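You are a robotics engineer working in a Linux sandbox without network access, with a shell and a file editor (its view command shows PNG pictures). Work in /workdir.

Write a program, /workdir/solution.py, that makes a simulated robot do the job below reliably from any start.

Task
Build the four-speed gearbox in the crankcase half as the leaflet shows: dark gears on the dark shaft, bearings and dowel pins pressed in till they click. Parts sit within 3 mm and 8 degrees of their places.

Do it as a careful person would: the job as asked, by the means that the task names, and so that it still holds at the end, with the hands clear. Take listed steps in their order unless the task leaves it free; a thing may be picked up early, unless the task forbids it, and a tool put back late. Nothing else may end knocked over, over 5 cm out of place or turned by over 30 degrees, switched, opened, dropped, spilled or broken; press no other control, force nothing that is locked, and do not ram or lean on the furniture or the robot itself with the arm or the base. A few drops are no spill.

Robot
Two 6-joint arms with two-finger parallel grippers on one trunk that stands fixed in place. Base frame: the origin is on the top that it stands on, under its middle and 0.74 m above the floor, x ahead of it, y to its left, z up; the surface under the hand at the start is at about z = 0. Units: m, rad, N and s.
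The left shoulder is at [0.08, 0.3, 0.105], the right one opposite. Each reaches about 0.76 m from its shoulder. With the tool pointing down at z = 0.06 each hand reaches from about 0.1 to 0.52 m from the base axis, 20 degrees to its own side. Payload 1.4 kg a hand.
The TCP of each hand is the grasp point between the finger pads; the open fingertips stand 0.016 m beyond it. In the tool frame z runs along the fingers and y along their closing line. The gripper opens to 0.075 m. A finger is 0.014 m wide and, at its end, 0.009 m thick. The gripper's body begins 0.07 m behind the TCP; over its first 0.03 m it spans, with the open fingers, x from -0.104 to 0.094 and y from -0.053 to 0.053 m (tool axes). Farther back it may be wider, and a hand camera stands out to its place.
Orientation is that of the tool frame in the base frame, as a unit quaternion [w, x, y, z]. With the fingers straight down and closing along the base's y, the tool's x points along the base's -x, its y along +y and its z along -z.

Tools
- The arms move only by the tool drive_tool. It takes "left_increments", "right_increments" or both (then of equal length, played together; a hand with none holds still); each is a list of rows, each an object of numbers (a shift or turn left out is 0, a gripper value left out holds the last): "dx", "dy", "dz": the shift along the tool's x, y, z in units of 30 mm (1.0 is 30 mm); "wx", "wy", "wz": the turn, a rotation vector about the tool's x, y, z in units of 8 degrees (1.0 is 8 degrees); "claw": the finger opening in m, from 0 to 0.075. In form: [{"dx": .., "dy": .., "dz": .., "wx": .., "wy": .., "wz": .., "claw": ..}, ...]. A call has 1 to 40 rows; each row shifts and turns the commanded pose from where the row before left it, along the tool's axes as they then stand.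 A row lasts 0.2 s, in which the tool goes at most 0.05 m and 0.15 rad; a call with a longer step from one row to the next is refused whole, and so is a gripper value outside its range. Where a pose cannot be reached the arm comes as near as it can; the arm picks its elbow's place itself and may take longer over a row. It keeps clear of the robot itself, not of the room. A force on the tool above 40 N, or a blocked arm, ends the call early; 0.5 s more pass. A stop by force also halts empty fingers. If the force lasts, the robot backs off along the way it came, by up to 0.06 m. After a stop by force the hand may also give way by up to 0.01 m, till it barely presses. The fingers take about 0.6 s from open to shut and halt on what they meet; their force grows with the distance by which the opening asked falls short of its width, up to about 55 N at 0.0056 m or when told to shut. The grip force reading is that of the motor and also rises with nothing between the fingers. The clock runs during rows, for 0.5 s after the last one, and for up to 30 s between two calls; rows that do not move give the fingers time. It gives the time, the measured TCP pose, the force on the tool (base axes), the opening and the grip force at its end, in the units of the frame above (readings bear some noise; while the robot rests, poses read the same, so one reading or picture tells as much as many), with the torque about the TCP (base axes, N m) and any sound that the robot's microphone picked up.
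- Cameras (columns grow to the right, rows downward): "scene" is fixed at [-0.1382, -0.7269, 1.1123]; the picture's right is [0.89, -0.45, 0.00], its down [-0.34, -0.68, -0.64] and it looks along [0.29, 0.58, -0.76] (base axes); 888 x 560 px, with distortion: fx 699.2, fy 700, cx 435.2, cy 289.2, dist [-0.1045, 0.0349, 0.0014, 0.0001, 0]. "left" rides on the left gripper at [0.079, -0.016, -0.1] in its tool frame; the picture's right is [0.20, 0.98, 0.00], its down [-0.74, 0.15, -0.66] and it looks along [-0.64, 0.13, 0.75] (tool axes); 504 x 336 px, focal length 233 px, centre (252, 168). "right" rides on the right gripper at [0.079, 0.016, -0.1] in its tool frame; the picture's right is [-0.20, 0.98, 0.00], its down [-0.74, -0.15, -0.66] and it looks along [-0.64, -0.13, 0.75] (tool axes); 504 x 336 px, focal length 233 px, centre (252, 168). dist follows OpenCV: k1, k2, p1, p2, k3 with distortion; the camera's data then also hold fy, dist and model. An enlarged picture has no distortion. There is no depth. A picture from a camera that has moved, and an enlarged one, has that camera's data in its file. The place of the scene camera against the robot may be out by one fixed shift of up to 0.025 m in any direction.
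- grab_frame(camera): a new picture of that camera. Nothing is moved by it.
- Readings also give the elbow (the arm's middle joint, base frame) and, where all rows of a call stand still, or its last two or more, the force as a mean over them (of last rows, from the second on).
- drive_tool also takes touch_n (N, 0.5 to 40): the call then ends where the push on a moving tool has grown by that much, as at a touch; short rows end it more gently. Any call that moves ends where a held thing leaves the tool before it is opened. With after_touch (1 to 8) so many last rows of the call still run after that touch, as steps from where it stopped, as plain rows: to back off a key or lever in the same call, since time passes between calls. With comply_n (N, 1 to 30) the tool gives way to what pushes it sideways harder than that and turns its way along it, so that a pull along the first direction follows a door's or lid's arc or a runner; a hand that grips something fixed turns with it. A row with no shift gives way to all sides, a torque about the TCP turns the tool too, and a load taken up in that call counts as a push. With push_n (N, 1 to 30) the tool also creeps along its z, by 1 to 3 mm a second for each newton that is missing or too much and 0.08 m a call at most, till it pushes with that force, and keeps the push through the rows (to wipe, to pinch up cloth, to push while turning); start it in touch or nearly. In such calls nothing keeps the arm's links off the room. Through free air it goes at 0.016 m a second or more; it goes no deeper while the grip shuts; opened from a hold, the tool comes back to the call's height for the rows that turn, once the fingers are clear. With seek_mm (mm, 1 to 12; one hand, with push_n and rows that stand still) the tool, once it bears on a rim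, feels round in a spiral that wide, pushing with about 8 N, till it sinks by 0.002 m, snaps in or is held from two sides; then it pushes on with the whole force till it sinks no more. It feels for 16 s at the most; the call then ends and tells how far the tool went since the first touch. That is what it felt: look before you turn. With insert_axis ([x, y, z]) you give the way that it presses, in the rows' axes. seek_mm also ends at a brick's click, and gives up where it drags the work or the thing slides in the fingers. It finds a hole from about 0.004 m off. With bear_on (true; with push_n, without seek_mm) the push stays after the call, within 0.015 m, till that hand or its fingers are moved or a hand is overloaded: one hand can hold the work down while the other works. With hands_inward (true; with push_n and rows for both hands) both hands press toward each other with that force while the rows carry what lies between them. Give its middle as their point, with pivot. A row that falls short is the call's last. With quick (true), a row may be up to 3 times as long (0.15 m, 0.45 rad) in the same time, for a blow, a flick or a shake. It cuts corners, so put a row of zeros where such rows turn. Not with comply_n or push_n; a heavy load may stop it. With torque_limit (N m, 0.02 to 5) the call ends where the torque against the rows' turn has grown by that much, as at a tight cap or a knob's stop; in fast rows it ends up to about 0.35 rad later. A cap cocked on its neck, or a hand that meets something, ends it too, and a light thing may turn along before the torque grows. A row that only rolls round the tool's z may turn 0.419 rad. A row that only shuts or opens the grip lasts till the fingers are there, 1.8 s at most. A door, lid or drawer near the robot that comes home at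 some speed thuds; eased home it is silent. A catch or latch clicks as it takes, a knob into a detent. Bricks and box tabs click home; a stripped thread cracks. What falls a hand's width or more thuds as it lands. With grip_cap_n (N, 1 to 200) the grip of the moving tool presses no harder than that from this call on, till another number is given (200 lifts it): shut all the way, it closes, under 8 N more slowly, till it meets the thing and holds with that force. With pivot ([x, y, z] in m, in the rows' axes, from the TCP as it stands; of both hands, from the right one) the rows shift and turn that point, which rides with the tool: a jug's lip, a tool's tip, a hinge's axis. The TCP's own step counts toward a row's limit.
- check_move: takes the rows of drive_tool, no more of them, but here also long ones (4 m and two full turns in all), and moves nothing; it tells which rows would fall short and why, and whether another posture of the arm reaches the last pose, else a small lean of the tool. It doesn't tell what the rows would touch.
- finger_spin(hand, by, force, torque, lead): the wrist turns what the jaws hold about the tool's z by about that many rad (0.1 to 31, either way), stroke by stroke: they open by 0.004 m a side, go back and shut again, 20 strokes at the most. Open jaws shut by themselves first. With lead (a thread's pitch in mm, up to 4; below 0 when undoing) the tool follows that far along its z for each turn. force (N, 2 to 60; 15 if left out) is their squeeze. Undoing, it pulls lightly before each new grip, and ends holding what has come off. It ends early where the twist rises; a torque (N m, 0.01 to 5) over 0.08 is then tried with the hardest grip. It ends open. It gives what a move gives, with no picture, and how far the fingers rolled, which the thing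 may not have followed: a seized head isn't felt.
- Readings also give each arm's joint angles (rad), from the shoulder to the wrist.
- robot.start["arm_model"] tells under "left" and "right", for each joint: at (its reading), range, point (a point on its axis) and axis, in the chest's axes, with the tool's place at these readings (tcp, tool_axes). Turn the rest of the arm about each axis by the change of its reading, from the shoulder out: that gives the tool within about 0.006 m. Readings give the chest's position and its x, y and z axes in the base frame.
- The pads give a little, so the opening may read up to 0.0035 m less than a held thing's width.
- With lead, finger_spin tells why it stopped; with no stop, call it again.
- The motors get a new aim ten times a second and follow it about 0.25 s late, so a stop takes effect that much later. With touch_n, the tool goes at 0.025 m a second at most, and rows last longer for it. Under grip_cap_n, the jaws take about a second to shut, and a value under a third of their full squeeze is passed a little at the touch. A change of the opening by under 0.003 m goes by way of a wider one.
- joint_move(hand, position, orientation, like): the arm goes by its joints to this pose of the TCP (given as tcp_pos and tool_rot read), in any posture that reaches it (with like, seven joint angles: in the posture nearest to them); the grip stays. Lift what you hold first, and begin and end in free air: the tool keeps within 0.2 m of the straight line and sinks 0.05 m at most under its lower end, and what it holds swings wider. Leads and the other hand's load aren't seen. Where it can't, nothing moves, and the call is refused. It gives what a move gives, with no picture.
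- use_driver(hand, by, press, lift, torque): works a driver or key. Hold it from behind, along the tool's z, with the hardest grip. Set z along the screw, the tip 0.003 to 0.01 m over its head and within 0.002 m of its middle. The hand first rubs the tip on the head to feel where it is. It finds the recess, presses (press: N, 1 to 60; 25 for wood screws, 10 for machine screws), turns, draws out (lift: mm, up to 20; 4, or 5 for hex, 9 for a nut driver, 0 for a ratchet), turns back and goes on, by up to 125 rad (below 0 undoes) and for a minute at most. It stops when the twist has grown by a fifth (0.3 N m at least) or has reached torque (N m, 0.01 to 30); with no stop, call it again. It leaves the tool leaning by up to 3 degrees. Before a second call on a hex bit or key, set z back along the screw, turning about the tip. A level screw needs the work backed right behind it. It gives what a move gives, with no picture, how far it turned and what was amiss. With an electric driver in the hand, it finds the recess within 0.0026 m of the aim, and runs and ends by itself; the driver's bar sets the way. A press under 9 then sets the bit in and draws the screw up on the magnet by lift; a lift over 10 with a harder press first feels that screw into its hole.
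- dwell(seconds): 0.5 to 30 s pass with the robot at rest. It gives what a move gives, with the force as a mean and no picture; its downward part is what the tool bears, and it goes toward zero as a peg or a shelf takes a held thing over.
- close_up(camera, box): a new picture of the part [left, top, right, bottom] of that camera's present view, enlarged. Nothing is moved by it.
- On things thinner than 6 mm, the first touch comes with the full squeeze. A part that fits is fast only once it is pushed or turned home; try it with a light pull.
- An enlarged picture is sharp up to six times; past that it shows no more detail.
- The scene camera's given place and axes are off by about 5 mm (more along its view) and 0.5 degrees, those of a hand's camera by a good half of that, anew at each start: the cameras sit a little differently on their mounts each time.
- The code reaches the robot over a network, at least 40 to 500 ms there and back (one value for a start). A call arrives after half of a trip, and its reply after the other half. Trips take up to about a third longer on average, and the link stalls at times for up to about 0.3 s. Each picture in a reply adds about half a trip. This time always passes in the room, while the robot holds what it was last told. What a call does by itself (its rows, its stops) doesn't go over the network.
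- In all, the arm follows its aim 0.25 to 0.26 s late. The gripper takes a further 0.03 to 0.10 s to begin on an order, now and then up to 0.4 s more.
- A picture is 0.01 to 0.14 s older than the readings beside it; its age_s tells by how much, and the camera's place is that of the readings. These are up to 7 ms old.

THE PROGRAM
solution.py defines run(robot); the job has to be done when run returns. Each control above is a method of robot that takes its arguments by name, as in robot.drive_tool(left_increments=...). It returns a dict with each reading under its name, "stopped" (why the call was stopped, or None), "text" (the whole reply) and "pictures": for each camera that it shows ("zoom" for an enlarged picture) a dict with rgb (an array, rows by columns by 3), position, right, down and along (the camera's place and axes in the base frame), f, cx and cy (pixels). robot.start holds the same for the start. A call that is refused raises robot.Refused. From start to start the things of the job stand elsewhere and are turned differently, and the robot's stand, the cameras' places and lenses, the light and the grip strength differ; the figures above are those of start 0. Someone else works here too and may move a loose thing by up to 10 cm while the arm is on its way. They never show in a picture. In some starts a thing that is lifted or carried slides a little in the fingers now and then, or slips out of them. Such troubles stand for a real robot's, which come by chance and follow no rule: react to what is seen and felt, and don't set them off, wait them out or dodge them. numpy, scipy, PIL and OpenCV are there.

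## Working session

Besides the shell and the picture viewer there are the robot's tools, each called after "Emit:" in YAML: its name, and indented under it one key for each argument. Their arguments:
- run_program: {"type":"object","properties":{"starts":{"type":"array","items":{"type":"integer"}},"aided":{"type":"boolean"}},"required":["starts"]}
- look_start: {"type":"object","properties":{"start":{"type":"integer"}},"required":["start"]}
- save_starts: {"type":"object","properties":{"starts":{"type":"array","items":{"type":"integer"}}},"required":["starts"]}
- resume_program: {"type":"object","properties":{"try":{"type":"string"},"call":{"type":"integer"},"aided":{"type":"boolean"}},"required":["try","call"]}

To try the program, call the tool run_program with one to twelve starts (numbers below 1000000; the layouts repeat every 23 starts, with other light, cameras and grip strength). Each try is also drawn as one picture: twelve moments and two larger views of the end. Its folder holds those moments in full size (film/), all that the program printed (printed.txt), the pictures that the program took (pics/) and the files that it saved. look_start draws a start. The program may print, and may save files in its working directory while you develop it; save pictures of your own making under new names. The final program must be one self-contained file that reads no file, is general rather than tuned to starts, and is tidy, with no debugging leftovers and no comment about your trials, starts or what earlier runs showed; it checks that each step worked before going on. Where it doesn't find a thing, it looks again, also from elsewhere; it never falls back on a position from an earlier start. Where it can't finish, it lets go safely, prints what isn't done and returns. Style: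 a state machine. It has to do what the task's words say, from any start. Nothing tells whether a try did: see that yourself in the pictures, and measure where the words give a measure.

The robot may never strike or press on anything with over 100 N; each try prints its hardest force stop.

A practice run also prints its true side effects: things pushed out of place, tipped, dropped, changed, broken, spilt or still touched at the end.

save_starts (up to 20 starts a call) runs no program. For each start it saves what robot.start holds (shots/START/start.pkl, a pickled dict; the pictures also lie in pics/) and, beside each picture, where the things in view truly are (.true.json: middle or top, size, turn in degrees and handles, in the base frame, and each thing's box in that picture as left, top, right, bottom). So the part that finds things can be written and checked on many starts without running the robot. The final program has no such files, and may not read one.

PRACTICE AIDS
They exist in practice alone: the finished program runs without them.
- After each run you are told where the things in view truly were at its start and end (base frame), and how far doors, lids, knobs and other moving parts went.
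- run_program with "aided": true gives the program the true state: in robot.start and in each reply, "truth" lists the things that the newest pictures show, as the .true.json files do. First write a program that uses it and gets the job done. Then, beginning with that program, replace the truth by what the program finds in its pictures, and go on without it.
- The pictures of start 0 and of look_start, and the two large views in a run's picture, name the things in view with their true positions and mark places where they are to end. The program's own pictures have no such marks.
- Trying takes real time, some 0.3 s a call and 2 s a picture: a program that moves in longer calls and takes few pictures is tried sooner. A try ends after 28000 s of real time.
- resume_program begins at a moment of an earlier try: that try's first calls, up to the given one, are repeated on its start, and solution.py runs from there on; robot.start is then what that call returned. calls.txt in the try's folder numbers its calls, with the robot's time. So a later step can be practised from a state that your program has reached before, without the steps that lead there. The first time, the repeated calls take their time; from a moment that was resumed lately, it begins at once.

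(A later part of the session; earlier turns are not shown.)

View /workdir/runs/003_start0/pics/044_left.png

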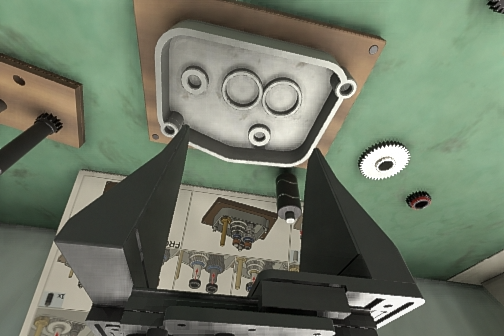

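View /workdir/runs/003_start0/pics/045_zoom.png

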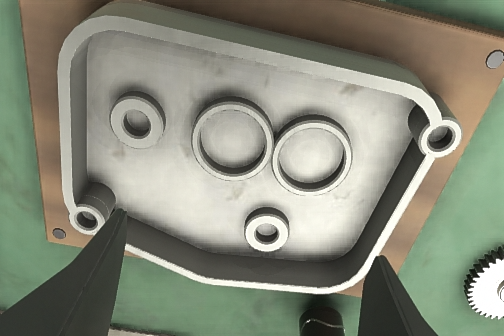

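View /workdir/runs/003_start0/pics/046_zoom.png

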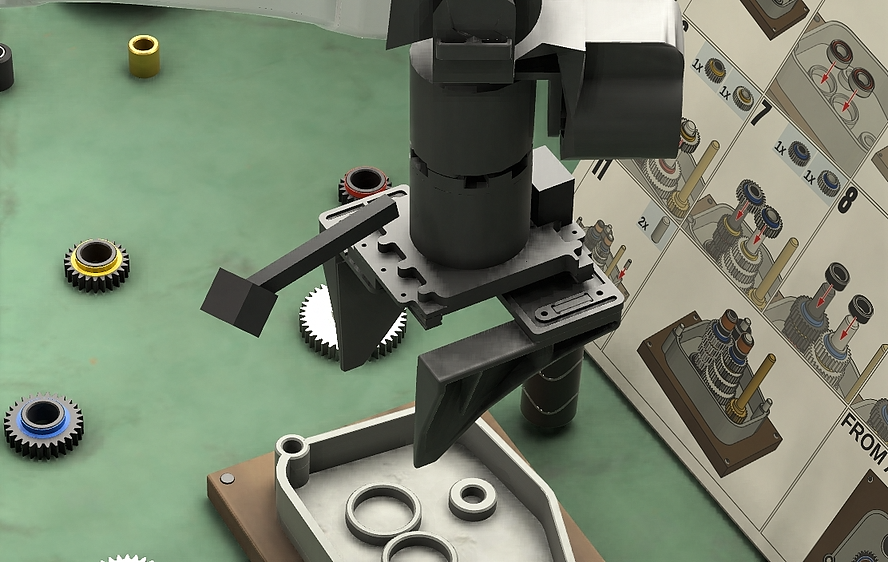

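```bash
cd /workdir; cat > dev/k0.py <<'EOF'
import pickle,numpy as np
from scipy.spatial.transform import Rotation as Rot
np.set_printoptions(precision=4,suppress=True,linewidth=150)
def zero_model(m,q0):
    P=np.array(m['point']);A=np.array(m['axis']);at=np.array(m['at']);t=np.array(m['tcp']);R=np.array(m['tool_axes']).T
    for j in range(7):
        if j==2: continue
        G=Rot.from_rotvec(A[j]/np.linalg.norm(A[j])*(q0[j]-at[j])).as_matrix()
        for k in range(j+1,7):
            P[k]=P[j]+G@(P[k]-P[j]);A[k]=G@A[k]
        t=P[j]+G@(t-P[j]);R=G@R
    return P,A,t,R
for i in [0,2,11]:
    s=pickle.load(open(f'shots/{i}/start.pkl','rb'))
    for h in ['left','right']:
        P,A,t,R=zero_model(s['arm_model'][h],[0,0,0,np.pi/2,np.pi/2,np.pi/2,0])
        print(i,h,P[[0,1,3,4,5,6]].ravel(),t,R.ravel()); print(A.ravel())
        p=s['pictures'][h]; q=s[h+'_tool_rot'];Rt=Rot.from_quat([q[1],q[2],q[3],q[0]]).as_matrix()
        print('  cam',Rt.T@(p['position']-s[h+'_tcp_pos']),Rt.T@p['right'],Rt.T@p['down'],Rt.T@p['along'])
EOF
python3 dev/k0.py
```

```text
0 left [ 0.06    0.3    -0.0409  0.08    0.3     0.      0.08    0.2999  0.264   0.325   0.2999  0.324   0.3645  0.3     0.25    0.325   0.3     0.2148] [0.281  0.3    0.0837] [-1.     -0.0001 -0.0001 -0.      1.     -0.0001  0.     -0.     -1.    ]
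[ 0.      0.     -1.     -0.      1.      0.      0.      0.      0.     -0.      1.      0.     -0.      1.      0.      1.      0.     -0.0001
  0.0001  0.0001  1.    ]
  cam [ 0.0789 -0.0159 -0.1001] [ 0.2019  0.9794 -0.    ] [-0.7394  0.1524 -0.6557] [-0.6422  0.1325  0.755 ]
0 right [ 0.06   -0.3    -0.0409  0.08   -0.3     0.      0.08   -0.3     0.264   0.3251 -0.3     0.324   0.3645 -0.3     0.25    0.325  -0.3     0.2148] [ 0.281  -0.3     0.0838] [-1.0001  0.     -0.0001 -0.      1.     -0.      0.0002 -0.     -1.    ]
[ 0.      0.      1.      0.      1.      0.      0.      0.      0.      0.      1.      0.      0.      1.      0.     -1.     -0.      0.0001
 -0.0001 -0.     -1.    ]
  cam [ 0.0785  0.0168 -0.1007] [-0.2022  0.9794  0.0002] [-0.7385 -0.1524 -0.6568] [-0.6431 -0.1329  0.7541]
2 left [ 0.06    0.3    -0.0409  0.08    0.2999  0.      0.0799  0.3     0.2641  0.325   0.3     0.3241  0.3645  0.3     0.2501  0.3249  0.3     0.2148] [0.2809 0.3    0.0837] [-1.     -0.      0.     -0.      1.     -0.0001 -0.     -0.     -1.    ]
[ 0.      0.     -1.      0.      1.      0.      0.      0.      0.      0.      1.      0.      0.      1.     -0.      1.     -0.      0.0001
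 -0.      0.0001  1.    ]
  cam [ 0.0797 -0.0168 -0.0998] [ 0.2017  0.9794 -0.001 ] [-0.7382  0.1513 -0.6574] [-0.6438  0.1333  0.7535]
2 right [ 0.06   -0.3    -0.0409  0.08   -0.3     0.      0.0799 -0.3     0.2641  0.325  -0.3     0.3241  0.3644 -0.3     0.25    0.325  -0.3     0.2148] [ 0.2811 -0.3     0.0838] [-1.      0.0001 -0.      0.      1.      0.      0.0001 -0.     -1.    ]
[ 0.  0.  1. -0.  1.  0.  0.  0.  0. -0.  1.  0. -0.  1.  0. -1. -0. -0. -0.  0. -1.]
  cam [ 0.079   0.017  -0.1008] [-0.203   0.9791 -0.0008] [-0.7372 -0.1534 -0.6581] [-0.6445 -0.1329  0.7529]
11 left [ 0.06    0.3    -0.0409  0.08    0.3    -0.      0.0799  0.2999  0.264   0.3249  0.3     0.3241  0.3645  0.3     0.25    0.325   0.3     0.2148] [0.281  0.3    0.0838] [-1.     -0.0001  0.0001 -0.      1.     -0.     -0.0001 -0.0001 -1.    ]
[ 0.      0.     -1.      0.0001  1.      0.      0.      0.      0.      0.0001  1.      0.      0.0001  1.      0.      1.     -0.0001  0.
 -0.0001  0.      1.    ]
  cam [ 0.0792 -0.016  -0.1002] [0.2013 0.9796 0.0002] [-0.7381  0.1518 -0.6575] [-0.644   0.1321  0.7535]
11 right [ 0.06   -0.3    -0.0409  0.08   -0.3     0.      0.08   -0.3     0.2641  0.325  -0.2999  0.3241  0.3644 -0.3     0.2501  0.325  -0.3     0.2147] [ 0.281  -0.3     0.0838] [-1.     -0.0001 -0.0002 -0.0001  1.     -0.0001  0.0001 -0.0001 -1.    ]
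[ 0.      0.      1.     -0.0001  1.      0.      0.      0.      0.     -0.0001  1.     -0.     -0.0001  1.     -0.     -1.0001 -0.0001  0.0001
 -0.0002 -0.0001 -1.    ]
  cam [ 0.0787  0.0167 -0.1008] [-0.2031  0.9792 -0.0018] [-0.738  -0.1543 -0.6569] [-0.6434 -0.1321  0.754 ]
```

```bash
cd /workdir; cat > dev/lib0.py <<'EOF'
import numpy as np, pickle, time
from scipy.spatial.transform import Rotation as Rot
np.set_printoptions(precision=4,suppress=True,linewidth=170)
def q2R(q): return Rot.from_quat([q[1],q[2],q[3],q[0]]).as_matrix()
def R2q(R):
    q=Rot.from_matrix(R).as_quat(); return [float(q[3]),float(q[0]),float(q[1]),float(q[2])]
def rv(v): return Rot.from_rotvec(v).as_matrix()
def lg(R): return Rot.from_matrix(R).as_rotvec()
def Rz(a): c,s=np.cos(a),np.sin(a); return np.array([[c,-s,0],[s,c,0],[0,0,1.]])
def Ry(a): c,s=np.cos(a),np.sin(a); return np.array([[c,0,s],[0,1,0],[-s,0,c]])
def Rx(a): c,s=np.cos(a),np.sin(a); return np.array([[1,0,0],[0,c,-s],[0,s,c]])
DOWN=np.diag([-1,1,-1.])
SIDE={'left':1,'right':-1}
LO=np.array([-2.583,-1.535,0.035,-1.535,0.035,-2.059]);HI=np.array([3.019,2.059,3.054,1.535,3.106,2.059])
def fk(h,q):
    s=SIDE[h]
    R=Rz(-s*q[0]);p=np.array([.06,.3*s,.105])+R@[.02,0,0]
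    R=R@Ry(q[1]);p=p+R@[0,0,.264]
    R=R@Ry(q[2]-np.pi/2);p=p+R@[.245,0,.06]
    R=R@Ry(q[3]-np.pi/2);p=p+R@[0,0,-.074]
    R=R@Rx(s*(q[4]-np.pi/2))@Rz(s*q[5])@DOWN
    return p+R@[.044,0,.1662],R
def ik(h,p,R):
    s=SIDE[h]
    W=p-R@[.044,0,.1662]-[.06,.3*s,.105]
    yaw=np.arctan2(W[1],W[0]);r=np.hypot(W[0],W[1])-.02
    M=Rz(-yaw)@R@DOWN  # Ry(a)Rx(b)Rz(c)
    b=-np.arcsin(M[1,2]);a=np.arctan2(M[0,2],M[2,2]);c=np.arctan2(M[1,0],M[1,1])
    r+=.074*np.sin(a);z=W[2]+.074*np.cos(a)
    L2=np.hypot(.245,.06);d=np.hypot(r,z)
    ce=(d*d-.264**2-L2**2)/(2*.264*L2)
    if abs(ce)>1: return None
    e=np.arccos(ce)
    q2=np.arctan2(r,z)-np.arctan2(L2*np.sin(e),.264+L2*ce)
    q3=e+np.arctan2(.06,.245)
    return np.array([-s*yaw,q2,q3,a+np.pi-q2-q3,s*b+np.pi/2,s*c])
def toolR(az,tilt): return Rz(np.radians(az))@Ry(-np.radians(tilt))@DOWN
def Q(r,h): q=r[h+'_joint angles']; return np.array(q[:2]+q[3:])
class Rig:
    def __init__(s,robot):
        s.r=robot;s.last=robot.start;s.log=[]
        s.cmd={h:(np.array(s.last[h+'_tcp_pos']),q2R(s.last[h+'_tool_rot'])) for h in SIDE}
    def call(s,name,tag='',**k):
        r=getattr(s.r,name)(**k)
        if 'time_s' in r: s.last=r
        s.log.append(dict(name=name,tag=tag,args=k,cmd=dict(s.cmd),state={k:v for k,v in s.last.items() if k!='pictures'},truth=r.get('truth'),pics=r['pictures']))
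        return r
    def pose(s,h): return np.array(s.last[h+'_tcp_pos']),q2R(s.last[h+'_tool_rot'])
    def rows(s,h,poses):
        p,R=s.cmd[h];out=[]
        for p1,R1 in poses:
            d=R.T@(p1-p)/.03;w=lg(R.T@R1)/np.radians(8)
            out.append(dict(zip(['dx','dy','dz','wx','wy','wz'],map(float,list(d)+list(w)))));p,R=p1,R1
        s.cmd[h]=(p,R);return out
    def goq(s,h,q1,hold=3,claw=None,**k):
        q0=ik(h,*s.cmd[h]);n=1
        while True:
            P=[fk(h,q0+(q1-q0)*i/n) for i in range(n+1)]
            if all(np.linalg.norm(a[0]-b[0])<.035 and np.linalg.norm(lg(a[1].T@b[1]))<.13 for a,b in zip(P,P[1:])):break
            n+=1
        rows=s.rows(h,P[1:])+[{} for _ in range(hold)]
        if claw is not None: rows[0]['claw']=claw
        for i in range(0,len(rows),40): r=s.call('drive_tool',**{h+'_increments':rows[i:i+40]},**k)
        if r['stopped']: print('STOP',r['stopped'])
        return r
    def go(s,h,p,R,**k):
        q=ik(h,np.array(p,float),R); assert q is not None and (q>LO).all() and (q<HI).all(),(p,q)
        return s.goq(h,q,**k)
    def line(s,h,p1,R1=None,step=.01,hold=2,claw=None,**k):
        p0,R0=s.cmd[h];R1=R0 if R1 is None else R1;w=lg(R0.T@R1);p1=np.array(p1,float)
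        n=max(1,int(np.ceil(max(np.linalg.norm(p1-p0)/step,np.linalg.norm(w)/.1))))
        rows=s.rows(h,[(p0+(p1-p0)*i/n,R0@rv(w*i/n)) for i in range(1,n+1)])+[{} for _ in range(hold)]
        if claw is not None: rows[0]['claw']=claw
        return s.call('drive_tool',**{h+'_increments':rows},**k)
    def zoom(s,cam,pt,half,tag=''):
        if cam=='scene': c=s.r.start['pictures']['scene'];W,H=888,560
        else:
            p,R=s.pose(cam);g=SIDE[cam];W,H=504,336
            c=dict(position=p+R@[.079,-g*.0165,-.1005],right=R@[g*.202,.9794,0],down=R@[-.738,g*.1524,-.657],along=R@[-.6433,g*.1326,.754],f=232.7,cx=252,cy=168)
        d=np.array(pt)-c['position'];z=d@c['along'];u=c['cx']+c['f']*(d@c['right'])/z;v=c['cy']+c['f']*(d@c['down'])/z
        hh=max(c['f']*half/z,H/12);hw=hh*W/H
        u=np.clip(u,hw,W-hw);v=np.clip(v,hh,H-hh)
        return s.call('close_up',tag=tag,camera=cam,box=[int(u-hw),int(v-hh),int(u+hw),int(v+hh)])
    def save(s): pickle.dump(s.log,open('log.pkl','wb'))
EOF
cat > dev/e2.py <<'EOF'
def run(robot):
    g=Rig(robot);h='left'
    t0=time.time()
    try:
        sc=robot.start['pictures']['scene']
        g.go('right',[.25,-.5,.2],toolR(-45,30))
        P=np.array([.40,.15,.25]);v=P-sc['position'];v/=np.linalg.norm(v)
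        z=np.cross(v,[0,0,1]);z/=np.linalg.norm(z)
        for nm,(x,y) in dict(side=(np.cross(v,z),v),front=(v,np.cross(z,v)),back=(-v,np.cross(z,-v)),side2=(np.cross(-v,z),-v)).items():
            R=np.array([x,y,z]).T;q=ik(h,P,R);print(nm,q)
            if q is None or (q<LO).any() or (q>HI).any(): continue
            for cl in [.075,0]:
                g.go(h,P,R,claw=cl,hold=5)
                g.zoom('scene',P+R@[-.01,0,-.07],.12,tag=nm)
        for cl in [0,.02,.04,.075]:
            g.go(h,[.30,.3,.12],toolR(0,0),claw=cl,hold=5)
            g.call('grab_frame',camera=h,tag='fingers')
            g.zoom(h,g.pose(h)[0],.035,tag='fingers')
        C=np.array([.375,.10,.02])
        for az,t,d in [(0,0,.1),(-30,0,.1),(-60,0,.1),(-90,0,.1),(-120,0,.1),(30,0,.1),(60,0,.1),(-30,20,.11),(-30,35,.12),(-60,25,.12),(0,25,.12),(-90,20,.11),(-30,-20,.09)]:
            R=toolR(az,t);p=C+[0,0,d]+Rz(np.radians(az))@[-.03-t*.0012,0,0];q=ik(h,p,R)
            if q is None or (q<LO).any() or (q>HI).any(): print('skip',az,t,q);continue
            r=g.go(h,p,R,hold=5);print(az,t,'dq',Q(r,h)-q,'dp',g.pose(h)[0]-p,'fk',fk(h,Q(r,h))[0]-g.pose(h)[0],time.time()-t0)
            g.zoom(h,C,.08,tag='case');print(time.time()-t0)
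    finally: g.save()
EOF
cat dev/lib0.py dev/e2.py > solution.py; python3 -c "
from solution import *
for h in SIDE:
  q=np.array([.3,.4,1.2,1.1,1.2,.7]);print(ik(h,*fk(h,q)))
print(fk('left',np.array([0.503, 0.41, 1.206, 1.513, 1.553, 0.483])))
print(fk('right',np.array([0.007, 0.452, 1.285, 1.426, 1.559, 0.012])))
"
```

```text
[0.3 0.4 1.2 1.1 1.2 0.7]
[0.3 0.4 1.2 1.1 1.2 0.7]
(array([0.3438, 0.1172, 0.1557]), array([[-0.9998,  0.0201,  0.0025],
       [ 0.0201,  0.9996, -0.0217],
       [-0.0029, -0.0216, -0.9998]]))
(array([ 0.3977, -0.2951,  0.1219]), array([[-0.9998,  0.0053, -0.0215],
       [ 0.005 ,  0.9999,  0.0116],
       [ 0.0215,  0.0115, -0.9997]]))
```

Emit:
run_program:
  starts: [0]
  aided: true

```text
start 0: the program ran to its end; ended at 80 s after 45 calls; force stops 0; side effects: none; picture: runs/004_start0/film.png
truly, at the start (base frame, m): dark main shaft middle [0.454, -0.117, 0.054], turned -103.0 degrees; bright counter shaft middle [0.442, -0.17, 0.054], turned -103.0 degrees; shift drum middle [0.491, 0.189, 0.041], turned 25.0 degrees; kick starter shaft middle [0.128, -0.043, 0.055], turned -97.0 degrees; white-ringed bright gear middle [0.428, 0.307, 0.008], turned 132.0 degrees; red-ringed bright gear middle [0.2, 0.047, 0.008], turned -175.0 degrees; red-ringed dark gear middle [0.488, 0.405, 0.008], turned -76.0 degrees; yellow-ringed bright gear middle [0.221, 0.172, 0.008], turned -97.0 degrees; yellow-ringed dark gear middle [0.314, 0.418, 0.008], turned 12.0 degrees; blue-ringed bright gear middle [0.218, 0.43, 0.008], turned -145.0 degrees; blue-ringed dark gear middle [0.232, 0.308, 0.008], turned -35.0 degrees; spacer ring middle [0.245, -0.255, 0.005], turned 31.0 degrees; bronze bush middle [0.127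, -0.142, 0.007], turned 177.0 degrees; spacer ring middle [0.175, -0.056, 0.005], turned 90.0 degrees; bronze bush middle [0.198, -0.154, 0.007], turned -169.0 degrees; shaft bearing middle [0.252, -0.108, 0.005], turned -18.0 degrees
truly, at the end (base frame, m): dark main shaft middle [0.454, -0.117, 0.054], turned -103.0 degrees; bright counter shaft middle [0.442, -0.17, 0.054], turned -103.0 degrees; shift drum middle [0.491, 0.189, 0.041], turned 25.0 degrees; white-ringed bright gear middle [0.428, 0.307, 0.008], turned 132.0 degrees; red-ringed dark gear middle [0.488, 0.405, 0.008], turned -76.0 degrees; yellow-ringed bright gear middle [0.221, 0.172, 0.008], turned -97.0 degrees; yellow-ringed dark gear middle [0.314, 0.418, 0.008], turned 12.0 degrees; blue-ringed bright gear middle [0.218, 0.43, 0.008], turned -145.0 degrees; blue-ringed dark gear middle [0.232, 0.308, 0.008], turned -35.0 degrees; spacer ring middle [0.245, -0.255, 0.005], turned 31.0 degrees; bronze bush middle [0.198, -0.154, 0.007], turned -169.0 degrees; dowel pin middle [0.504, 0.027, 0.011], turned 135.0 degrees; shaft bearing middle [0.276, -0.034, 0.005], turned 122.0 degrees; dowel pin middle [0.567, -0.254, 0.011], turned 79.0 degrees; gearbox leaflet middle [0.637, 0.096, 0.133], turned -89.0 degrees; shaft holder middle [0.424, -0.194, 0.008], turned -103.0 degrees
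side [ 0.1809 -0.4872  2.5162 -0.4582  1.2012  0.6975]
front [ 0.47   -0.5509  2.5682 -0.4465  1.4904 -0.8733]
back [ 0.1576 -0.3509  2.7088 -0.7871  1.1779  2.2683]
side2 [ 0.4433 -0.4168  2.7698 -0.7822  1.4636 -2.4441]
0 0 dq [-0.0002 -0.0197  0.0243 -0.0091 -0.0088 -0.0122] dp [-0.004   0.0006  0.0008] fk [0.0003 0.0006 0.0003] 35.422680139541626
36.986613512039185
-30 0 dq [-0.0042 -0.0148  0.0125 -0.0033 -0.0088  0.0064] dp [-0.0021  0.001   0.0016] fk [ 0.0001 -0.0001  0.0005] 38.91183257102966
40.000272274017334
-60 0 dq [-0.0045 -0.0082  0.0029 -0.0003 -0.0088  0.0077] dp [-0.0009  0.0003  0.0015] fk [-0.      0.      0.0004] 41.57144904136658
43.14094352722168
-90 0 dq [-0.0047  0.0104 -0.0228  0.0068 -0.0088  0.0091] dp [ 0.0025 -0.0013  0.0013] fk [ 0.0001 -0.0004  0.0002] 45.19296956062317
46.31489944458008
-120 0 dq [-0.0041  0.0223 -0.0068  0.002  -0.0088  0.0093] dp [ 0.0006  0.     -0.0068] fk [ 0.0001 -0.0004  0.0003] 48.52395749092102
50.09813117980957
30 0 dq [ 0.006   0.0006  0.0091 -0.0033 -0.0088 -0.0096] dp [-0.0032 -0.0017 -0.0023] fk [-0.0001 -0.0003  0.0003] 53.32889914512634
54.917038917541504
60 0 dq [ 0.0078  0.0252 -0.0167  0.0069 -0.0048 -0.0114] dp [-0.0003 -0.0037 -0.0048] fk [-0.0002 -0.0003  0.0003] 56.969364404678345
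58.10269117355347
-30 20 dq [-0.0063  0.0205 -0.0172  0.0127 -0.0085  0.0074] dp [ 0.0016 -0.0008 -0.0012] fk [-0.0001  0.0002 -0.0004] 60.84497618675232
62.37926244735718
-30 35 dq [-0.0035  0.0185 -0.0187  0.0185 -0.009   0.0028] dp [ 0.0005 -0.001  -0.0005] fk [-0.0002  0.0002  0.    ] 63.80146074295044
64.96088862419128
-60 25 dq [ 0.0091 -0.0105  0.0159 -0.0091  0.0135  0.0085] dp [-0.0023  0.0002 -0.0019] fk [-0.     -0.0002  0.0005] 66.5329122543335
68.15660572052002
0 25 dq [-0.0084 -0.0136  0.0189 -0.0147 -0.0147 -0.0139] dp [-0.0007  0.0017 -0.0013] fk [-0.0001  0.      0.0002] 71.48214936256409
72.71882891654968
-90 20 dq [ 0.0072 -0.0116  0.0119 -0.0044  0.0127  0.0076] dp [-0.002   0.0007  0.0005] fk [-0.0004 -0.0002  0.    ] 76.02662992477417
77.6600193977356
skip -30 -20 None
```

```bash
cd /workdir; d=$(ls -d runs/* | tail -1); echo $d; cat $d/printed.txt; ls $d $d/pics | grep -v json
```

```text
runs/004_start0
side [ 0.1809 -0.4872  2.5162 -0.4582  1.2012  0.6975]
front [ 0.47   -0.5509  2.5682 -0.4465  1.4904 -0.8733]
back [ 0.1576 -0.3509  2.7088 -0.7871  1.1779  2.2683]
side2 [ 0.4433 -0.4168  2.7698 -0.7822  1.4636 -2.4441]
0 0 dq [-0.0002 -0.0197  0.0243 -0.0091 -0.0088 -0.0122] dp [-0.004   0.0006  0.0008] fk [0.0003 0.0006 0.0003] 35.422680139541626
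36.986613512039185
-30 0 dq [-0.0042 -0.0148  0.0125 -0.0033 -0.0088  0.0064] dp [-0.0021  0.001   0.0016] fk [ 0.0001 -0.0001  0.0005] 38.91183257102966
40.000272274017334
-60 0 dq [-0.0045 -0.0082  0.0029 -0.0003 -0.0088  0.0077] dp [-0.0009  0.0003  0.0015] fk [-0.      0.      0.0004] 41.57144904136658
43.14094352722168
-90 0 dq [-0.0047  0.0104 -0.0228  0.0068 -0.0088  0.0091] dp [ 0.0025 -0.0013  0.0013] fk [ 0.0001 -0.0004  0.0002] 45.19296956062317
46.31489944458008
-120 0 dq [-0.0041  0.0223 -0.0068  0.002  -0.0088  0.0093] dp [ 0.0006  0.     -0.0068] fk [ 0.0001 -0.0004  0.0003] 48.52395749092102
50.09813117980957
30 0 dq [ 0.006   0.0006  0.0091 -0.0033 -0.0088 -0.0096] dp [-0.0032 -0.0017 -0.0023] fk [-0.0001 -0.0003  0.0003] 53.32889914512634
54.917038917541504
60 0 dq [ 0.0078  0.0252 -0.0167  0.0069 -0.0048 -0.0114] dp [-0.0003 -0.0037 -0.0048] fk [-0.0002 -0.0003  0.0003] 56.969364404678345
58.10269117355347
-30 20 dq [-0.0063  0.0205 -0.0172  0.0127 -0.0085  0.0074] dp [ 0.0016 -0.0008 -0.0012] fk [-0.0001  0.0002 -0.0004] 60.84497618675232
62.37926244735718
-30 35 dq [-0.0035  0.0185 -0.0187  0.0185 -0.009   0.0028] dp [ 0.0005 -0.001  -0.0005] fk [-0.0002  0.0002  0.    ] 63.80146074295044
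64.96088862419128
-60 25 dq [ 0.0091 -0.0105  0.0159 -0.0091  0.0135  0.0085] dp [-0.0023  0.0002 -0.0019] fk [-0.     -0.0002  0.0005] 66.5329122543335
68.15660572052002
0 25 dq [-0.0084 -0.0136  0.0189 -0.0147 -0.0147 -0.0139] dp [-0.0007  0.0017 -0.0013] fk [-0.0001  0.      0.0002] 71.48214936256409
72.71882891654968
-90 20 dq [ 0.0072 -0.0116  0.0119 -0.0044  0.0127  0.0076] dp [-0.002   0.0007  0.0005] fk [-0.0004 -0.0002  0.    ] 76.02662992477417
77.6600193977356
skip -30 -20 None
runs/004_start0:
calls.txt
film
film.png
log.pkl
pics
printed.txt
solution.py

runs/004_start0/pics:
000_left.png
000_right.png
000_scene.png
004_zoom.png
006_zoom.png
009_zoom.png
011_zoom.png
014_left.png
015_zoom.png
017_left.png
018_zoom.png
021_left.png
022_zoom.png
024_left.png
025_zoom.png
028_zoom.png
030_zoom.png
033_zoom.png
035_zoom.png
038_zoom.png
041_zoom.png
043_zoom.png
046_zoom.png
048_zoom.png
051_zoom.png
053_zoom.png
056_zoom.png
```

```bash
cd /workdir; cat > dev/mont.py <<'EOF'
import sys,cv2,numpy as np
def mont(files,cols,out,scale=1.0,label=True):
    ims=[]
    for f in files:
        im=cv2.imread(f) if isinstance(f,str) else f
        if ims: im=cv2.resize(im,ims[0].shape[1::-1],interpolation=cv2.INTER_AREA)
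        elif scale!=1: im=cv2.resize(im,None,fx=scale,fy=scale,interpolation=cv2.INTER_AREA if scale<1 else cv2.INTER_CUBIC)
        if label and isinstance(f,str): cv2.putText(im,f.split('/')[-1][:-4],(3,12),0,.45,(0,255,255),1)
        ims.append(im)
    while len(ims)%cols: ims.append(np.zeros_like(ims[0]))
    cv2.imwrite(out,np.vstack([np.hstack(ims[i:i+cols]) for i in range(0,len(ims),cols)]))
if __name__=='__main__': mont(sys.argv[4:],int(sys.argv[2]),sys.argv[1],float(sys.argv[3]))
EOF
d=runs/004_start0/pics; python3 dev/mont.py dev/a.png 2 1 $d/00[469]_zoom.png $d/011_zoom.png; python3 dev/mont.py dev/b.png 4 1 $d/01[47]_left.png $d/02[14]_left.png $d/01[58]_zoom.png $d/02[258]_zoom.png $d/0[345]?_zoom.png
```

```text
(no output)
```

View /workdir/dev/a.png

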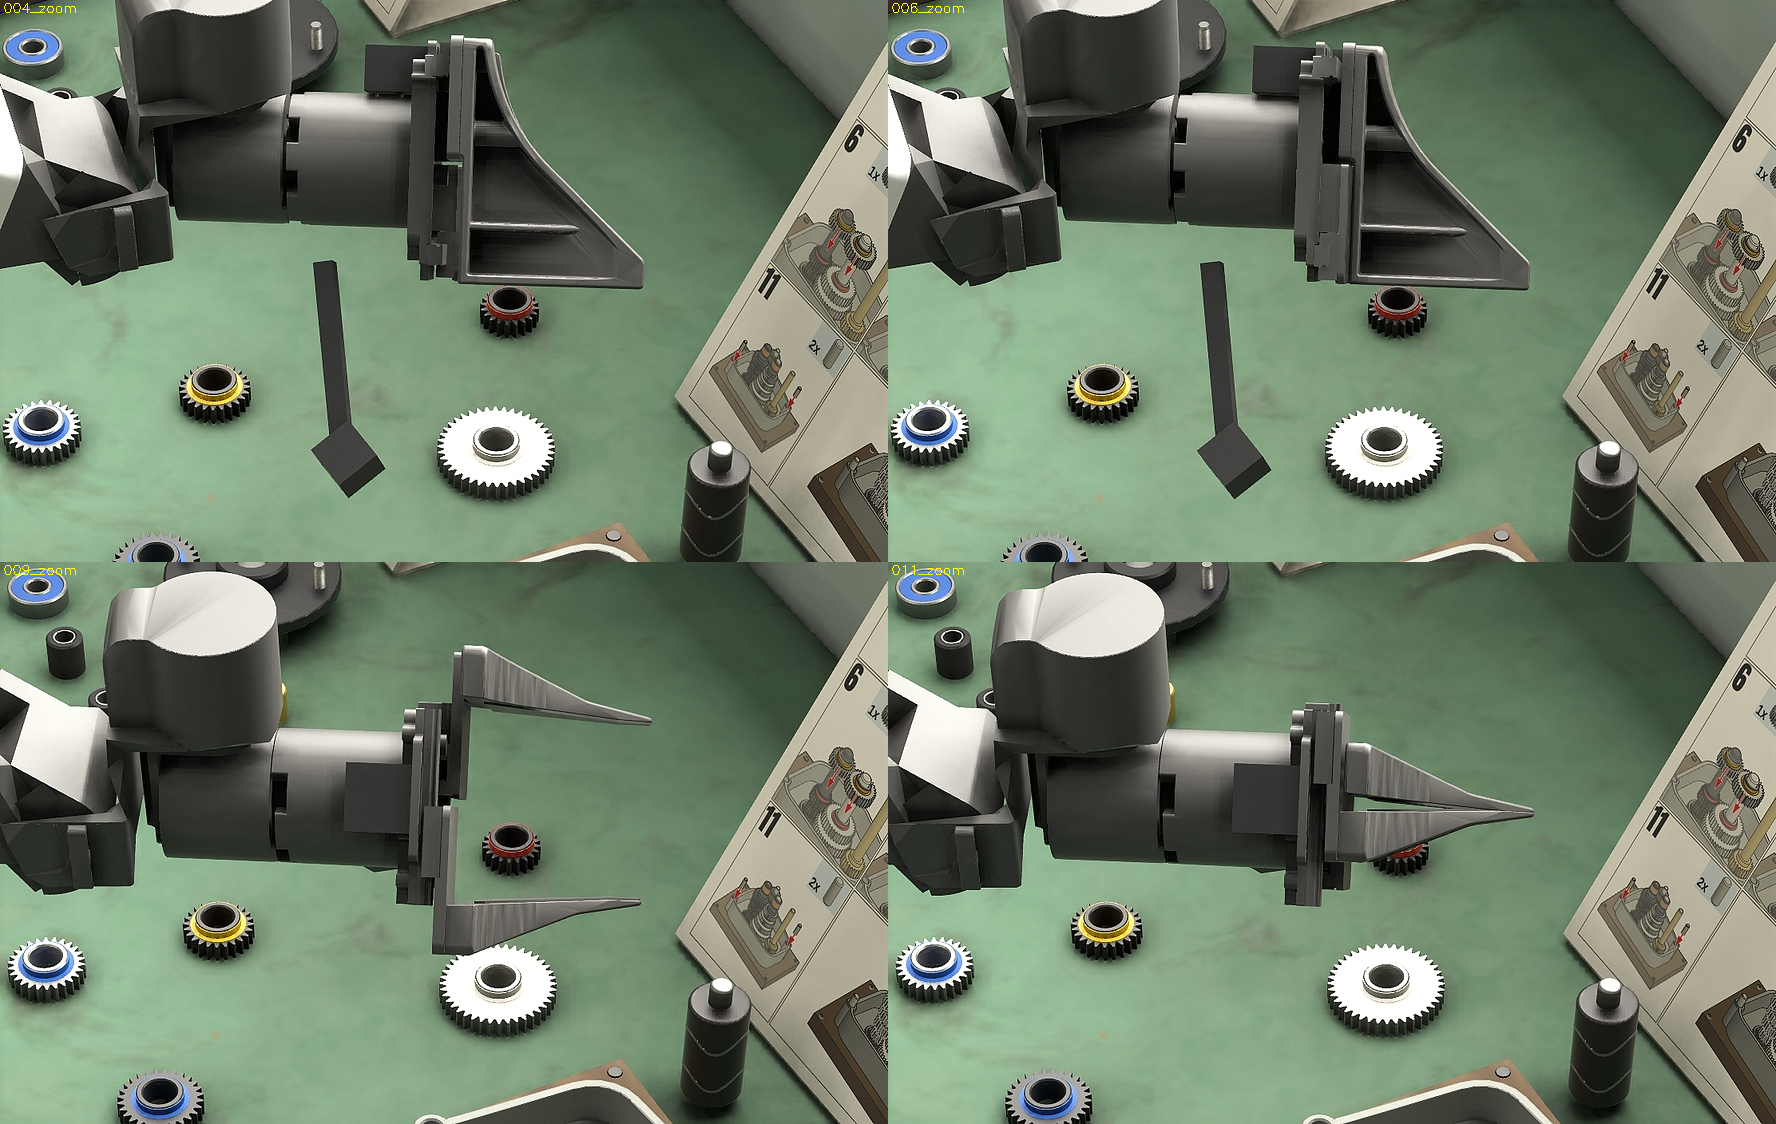

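View /workdir/dev/b.png

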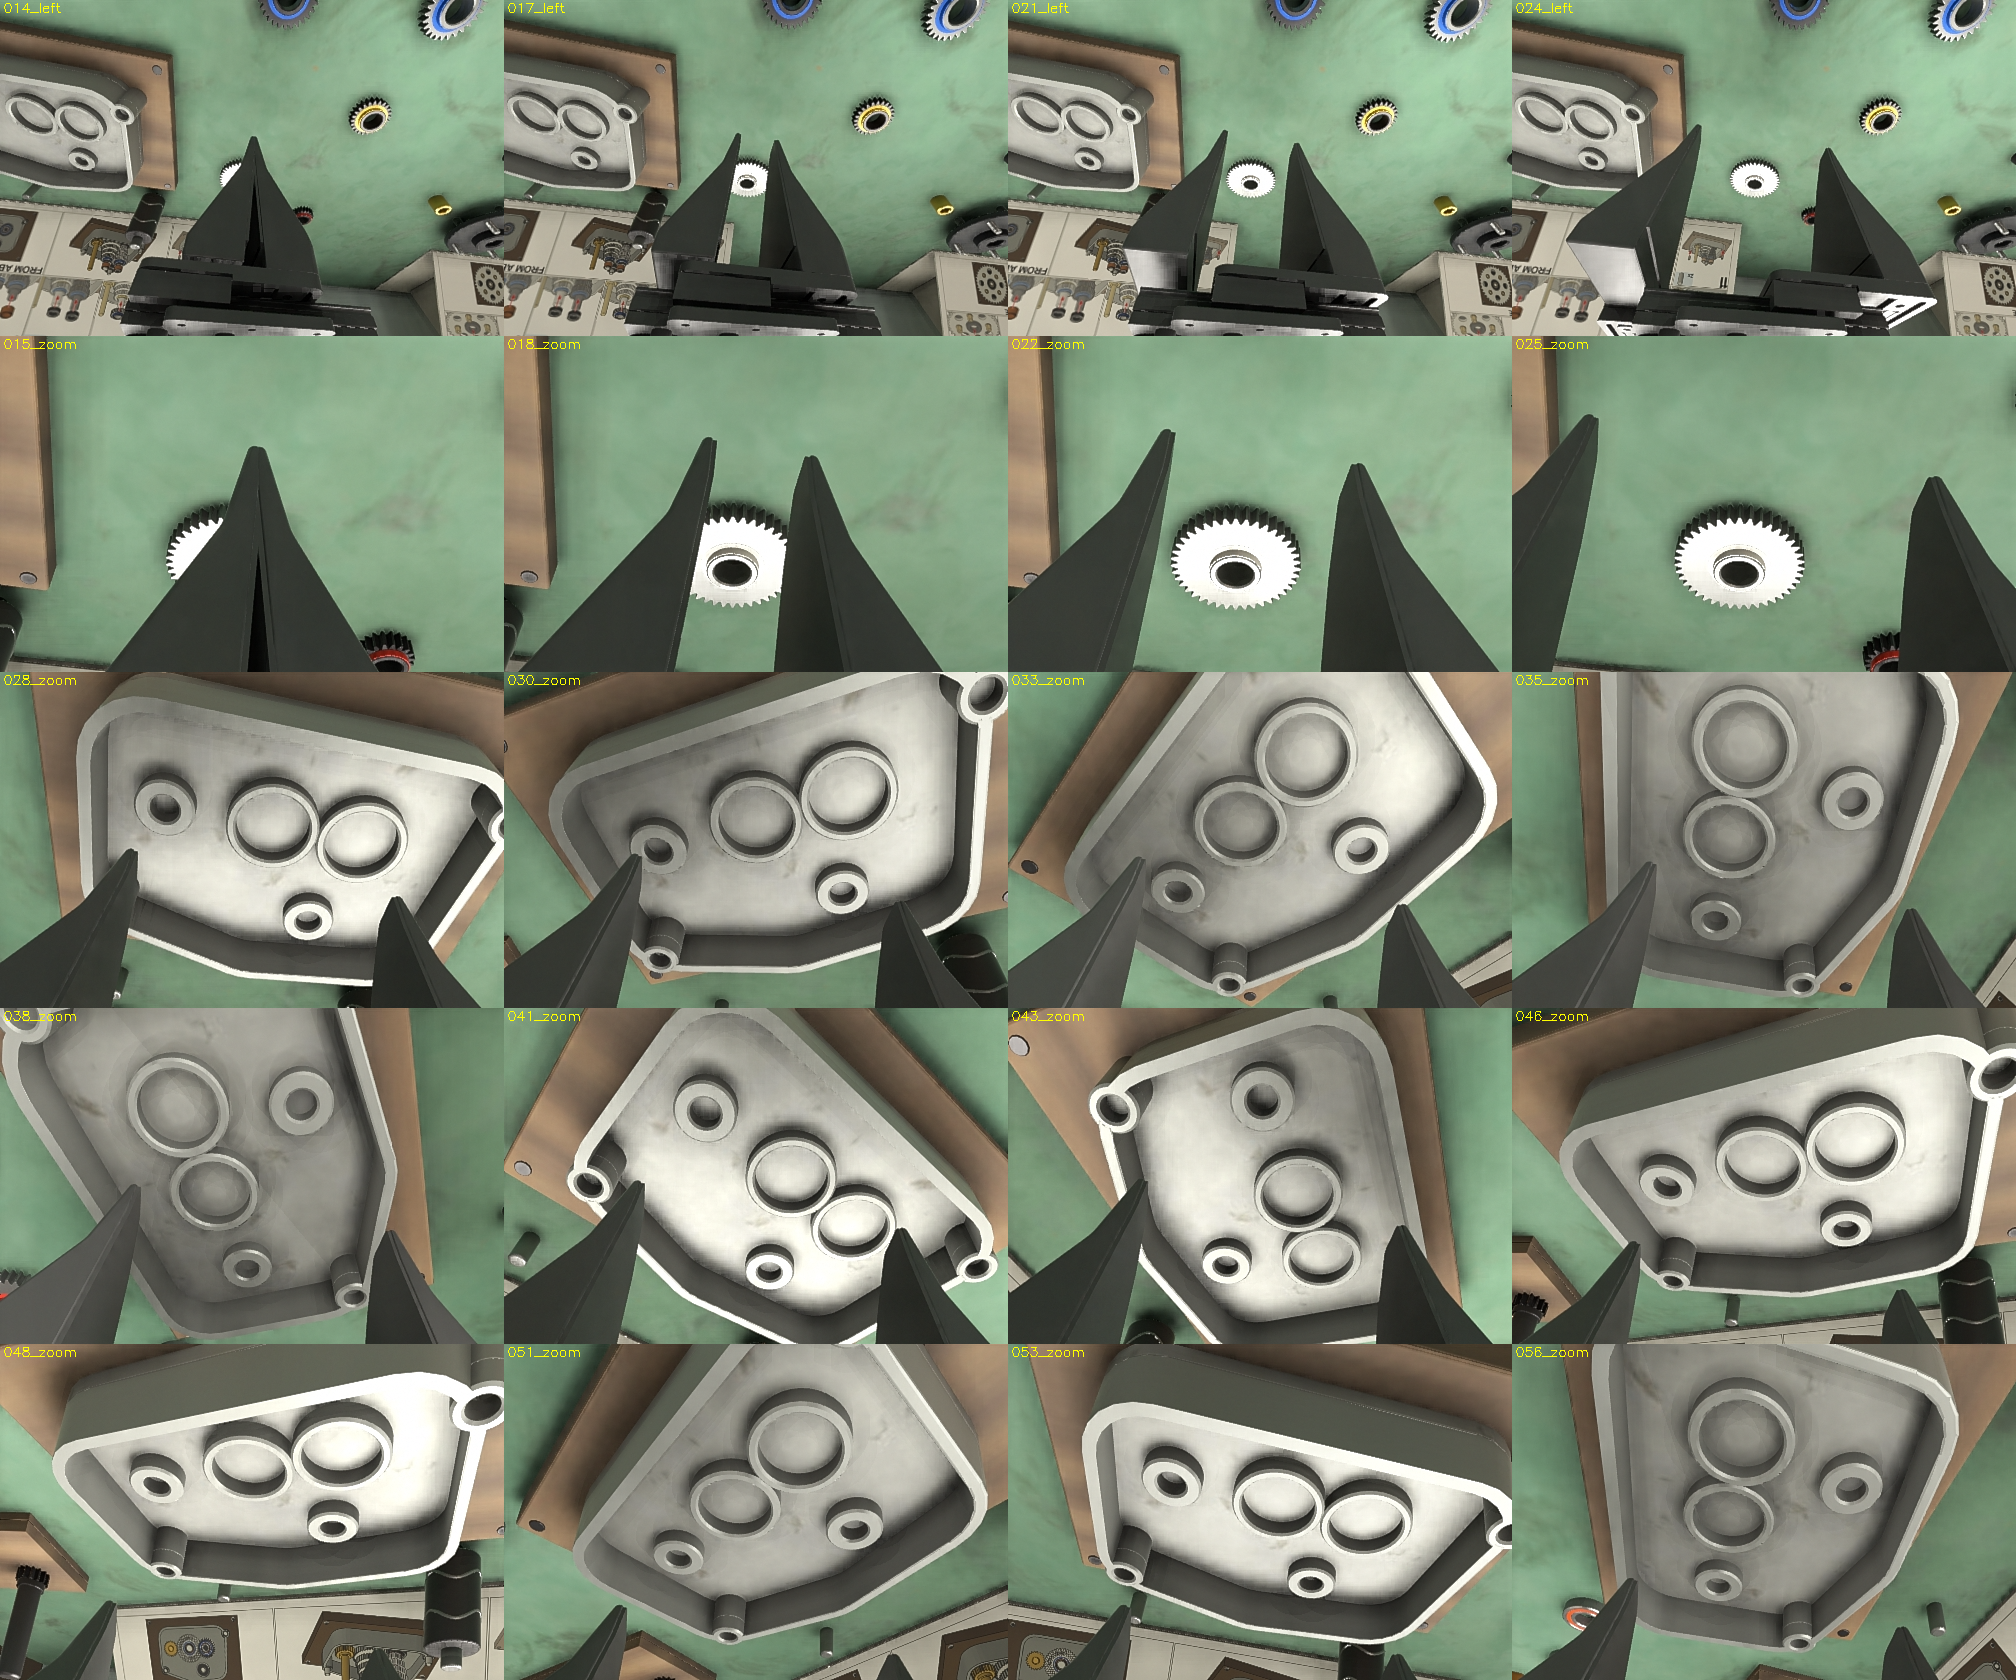

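```bash
cd /workdir; cat > dev/vis0.py <<'EOF'
import numpy as np, cv2, json, pickle
from scipy.ndimage import map_coordinates, gaussian_filter1d
from lib0 import *
class Cam:
    def __init__(s,p):
        s.pos=np.array(p['position'],float)
        U,_,V=np.linalg.svd(np.array([p['right'],p['down'],p['along']],float).T);s.R=U@V
        s.f=p['f'];s.fy=p.get('fy',p['f']);s.cx=p['cx'];s.cy=p['cy'];s.dist=np.array(p['dist'],float) if p.get('dist') is not None else None
        s.rgb=p.get('rgb')
    def moved(s,x):
        import copy;c=copy.copy(s);c.pos=s.pos+x[:3];c.R=rv(x[3:])@s.R;return c
    def proj(s,X):
        Y=(np.asarray(X,float)-s.pos)@s.R;x=Y[...,0]/Y[...,2];y=Y[...,1]/Y[...,2]
        if s.dist is not None:
            k1,k2,p1,p2,k3=s.dist;r=x*x+y*y;g=1+r*(k1+r*(k2+r*k3))
            x,y=x*g+2*p1*x*y+p2*(r+2*x*x),y*g+p1*(r+2*y*y)+2*p2*x*y
        return np.stack([s.f*x+s.cx-.5,s.fy*y+s.cy-.5],-1)
    def ray(s,uv):
        uv=np.asarray(uv,float);return np.stack([(uv[...,0]+.5-s.cx)/s.f,(uv[...,1]+.5-s.cy)/s.fy,np.ones(uv.shape[:-1])],-1)@s.R.T
    def onz(s,uv,z):
        d=s.ray(uv);return s.pos+d*((z-s.pos[2])/d[...,2])[...,None]
def load(path):
    j=json.load(open(path+'.json'));j['rgb']=cv2.imread(path+'.png')[...,::-1].copy();return Cam(j)
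def topview(c,z,x0,x1,y0,y1,res):
    X,Y=np.meshgrid(np.arange(x1,x0,-res),np.arange(y1,y0,-res),indexing='ij')
    uv=c.proj(np.stack([X,Y,np.full_like(X,z)],-1)).astype(np.float32)
    return cv2.remap(c.rgb,uv[...,0],uv[...,1],cv2.INTER_CUBIC)
EOF
cat > dev/g1.py <<'EOF'
from vis0 import *
from scipy.optimize import least_squares
d='runs/004_start0/pics/'
# A main seat, B counter seat, K kick, D drum, P1, P2  (pixel in montage minus tile origin)
obs={'028':dict(A=(362,842),B=(272,826),K=(165,807),D=(307,918)),
'030':dict(A=(849,792),B=(755,818),K=(658,847),D=(841,890),P1=(984,697),P2=(659,959)),
'033':dict(A=(1306,751),B=(1237,821),K=(1177,890),D=(1360,847),P2=(1229,983)),
'035':dict(A=(1744,741),B=(1729,836),K=(1716,919),D=(1853,800),P2=(1801,984)),
'041':dict(A=(853,1226),B=(790,1175),K=(706,1110),D=(769,1269),P1=(976,1267),P2=(589,1182)),
'043':dict(A=(1321,1257),B=(1297,1191),K=(1262,1099),D=(1226,1262),P2=(1113,1110)),
'046':dict(A=(1855,1141),B=(1759,1162),K=(1666,1182),D=(1846,1226),P1=(1997,1077),P2=(1672,1280)),
'048':dict(A=(342,1449),B=(247,1467),K=(157,1483),D=(333,1526),P1=(478,1406),P2=(166,1570)),
'051':dict(A=(800,1439),B=(734,1502),K=(678,1555),D=(854,1527),P2=(727,1636)),
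'053':dict(A=(1366,1519),B=(1277,1502),K=(1172,1481),D=(1311,1581),P2=(1126,1574))}
cams={k:load(d+k+'_zoom') for k in obs};names=['A','B','K','D','P1','P2']
def res(x):
    P=x[:18].reshape(6,3);r=[]
    for i,k in enumerate(obs):
        e=x[18+6*i:24+6*i];c=cams[k].moved(e)
        for n,uv in obs[k].items(): r+=list(c.proj(P[names.index(n)])-[uv[0]%504,uv[1]%336])
        r+=list(e[:3]/.005)+list(e[3:]/.04)
    return np.array(r)
x0=np.r_[np.tile([.37,.1,.03],6),np.zeros(6*len(obs))]
o=least_squares(res,x0);P=o.x[:18].reshape(6,3);print(P,o.cost);E=o.x[18:].reshape(-1,6);print(E[:,:3]*1000,np.degrees(E[:,3:]))
print(np.linalg.norm(P-P[1],axis=1))
pickle.dump((P,{k:cams[k].moved(E[i]) for i,k in enumerate(obs)}),open('dev/ba0.pkl','wb'))
EOF
cd /workdir; PYTHONPATH=dev python3 dev/g1.py
```

```text
Traceback (most recent call last):
  File "/workdir/dev/g1.py", line 1, in <module>
    from vis0 import *
  File "/workdir/dev/vis0.py", line 1, in <module>
    import numpy as np, cv2, json, pickle
ModuleNotFoundError: No module named 'cv2'
```

```bash
cd /workdir; echo $PYTHONPATH; python3 dev/g1.py
```

```text
[[0.3585 0.1469 0.031 ]
 [0.3588 0.1056 0.0315]
 [0.3594 0.0595 0.0325]
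 [0.4063 0.1343 0.0318]
 [0.3294 0.1943 0.0508]
 [0.4094 0.0396 0.0486]] 17.261770786720263
[[-2.8962 -1.4965 -2.0546]
 [-0.7224 -2.6861 -0.137 ]
 [ 0.3171 -0.338  -1.6268]
 [ 0.4097  0.8078 -1.6915]
 [ 0.7425  0.9127 -0.0538]
 [-1.6446 -1.5964 -2.1127]
 [-1.071   2.1794 -2.3261]
 [ 1.6298  3.0397  2.4762]
 [ 3.3988 -1.8433  3.8291]
 [-0.1637  1.0207  3.6972]] [[-0.2279 -1.0043  0.6678]
 [ 0.2774 -0.3096  1.2897]
 [-0.034  -0.3182  0.4983]
 [-0.1369  0.2292  0.6924]
 [-0.8242 -0.252   0.4822]
 [ 0.191  -0.9431  0.2802]
 [-0.9178 -0.7272  0.453 ]
 [-0.6099  0.3182 -0.2586]
 [ 0.5783  0.8446  0.1708]
 [-0.5867  0.1734 -0.0852]]
[0.0413 0.     0.0461 0.0555 0.0955 0.0849]
```

```bash
cd /workdir; cat > dev/g2.py <<'EOF'
from vis0 import *
from scipy.optimize import least_squares
# calibrate scene zoom on the truth, then rectify
c=load('runs/002_start0/pics/006_zoom');P,cams=pickle.load(open('dev/ba0.pkl','rb'))
uv=np.array([(396,205),(440,268),(492,340),(505,186),(283,126),(623,306)])
def pts(x): return np.array([[0,.0405,x[0]],[0,0,x[0]],[0,-.0465,x[1]],[x[2],x[3],x[4]],[x[5],x[6],x[9]],[x[7],x[8],x[9]]])
import importlib,io,contextlib
with contextlib.redirect_stdout(io.StringIO()): import g1
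obs=g1.obs;cams=g1.cams;names=g1.names
def world(X,x): return X@Rz(x[12]).T+[x[10],x[11],0]
def res(x):
    P=world(pts(x),x);r=[]
    for i,k in enumerate(obs):
        e=x[19+6*i:25+6*i];cc=cams[k].moved(e)
        for n,u in obs[k].items(): r+=list(cc.proj(P[names.index(n)])-[u[0]%504,u[1]%336])
        r+=list(e[:3]/.008)+list(e[3:]/.04)
    r+=list((c.moved(x[13:19]).proj(P)-uv).ravel())+list(x[13:16]/.02)+list(x[16:19]/.01)+[(x[0]-.028)/.001]
    return np.array(r)
x0=np.r_[.03,.03,.047,.029,.03,-.03,.088,.05,-.066,.05,.36,.105,0,np.zeros(6+6*len(obs))]
o=least_squares(res,x0);x=o.x;print(pts(x)*1000,x[10:19],o.cost)
def incase(cc):
    G=Rz(x[12]);cc.pos=G.T@(cc.pos-[x[10],x[11],0]);cc.R=G.T@cc.R;return cc
cs={k:incase(cams[k].moved(x[19+6*i:25+6*i])) for i,k in enumerate(obs)};cs['scene']=incase(c.moved(x[13:19]))
pickle.dump(cs,open('dev/ba1.pkl','wb'))
im=topview(cs['scene'],x[9],-.07,.09,-.11,.13,.0002)[...,::-1].copy()
for v in range(-70,91,10): cv2.line(im,(0,(90-v)*5),(1200,(90-v)*5),(0,255,255) if v==0 else (200,120,0),1);cv2.putText(im,str(v),(0,(90-v)*5),0,.4,(0,0,255))
for v in range(-110,131,10): cv2.line(im,((130-v)*5,0),((130-v)*5,800),(0,255,255) if v==0 else (200,120,0),1);cv2.putText(im,str(v),((130-v)*5,12),0,.4,(0,0,255))
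cv2.imwrite('dev/a.png',im)
EOF
python3 dev/g2.py
```

```text
[[  0.      40.5     28.8277]
 [  0.       0.      28.8277]
 [  0.     -46.5     30.0265]
 [ 47.2866  27.6031  30.5118]
 [-28.783   88.457   47.3076]
 [ 49.0031 -66.7983  47.3076]] [ 0.3615  0.1048  0.0032  0.0023 -0.0028 -0.0112 -0.0049  0.0077  0.0036] 31.760746505815
```

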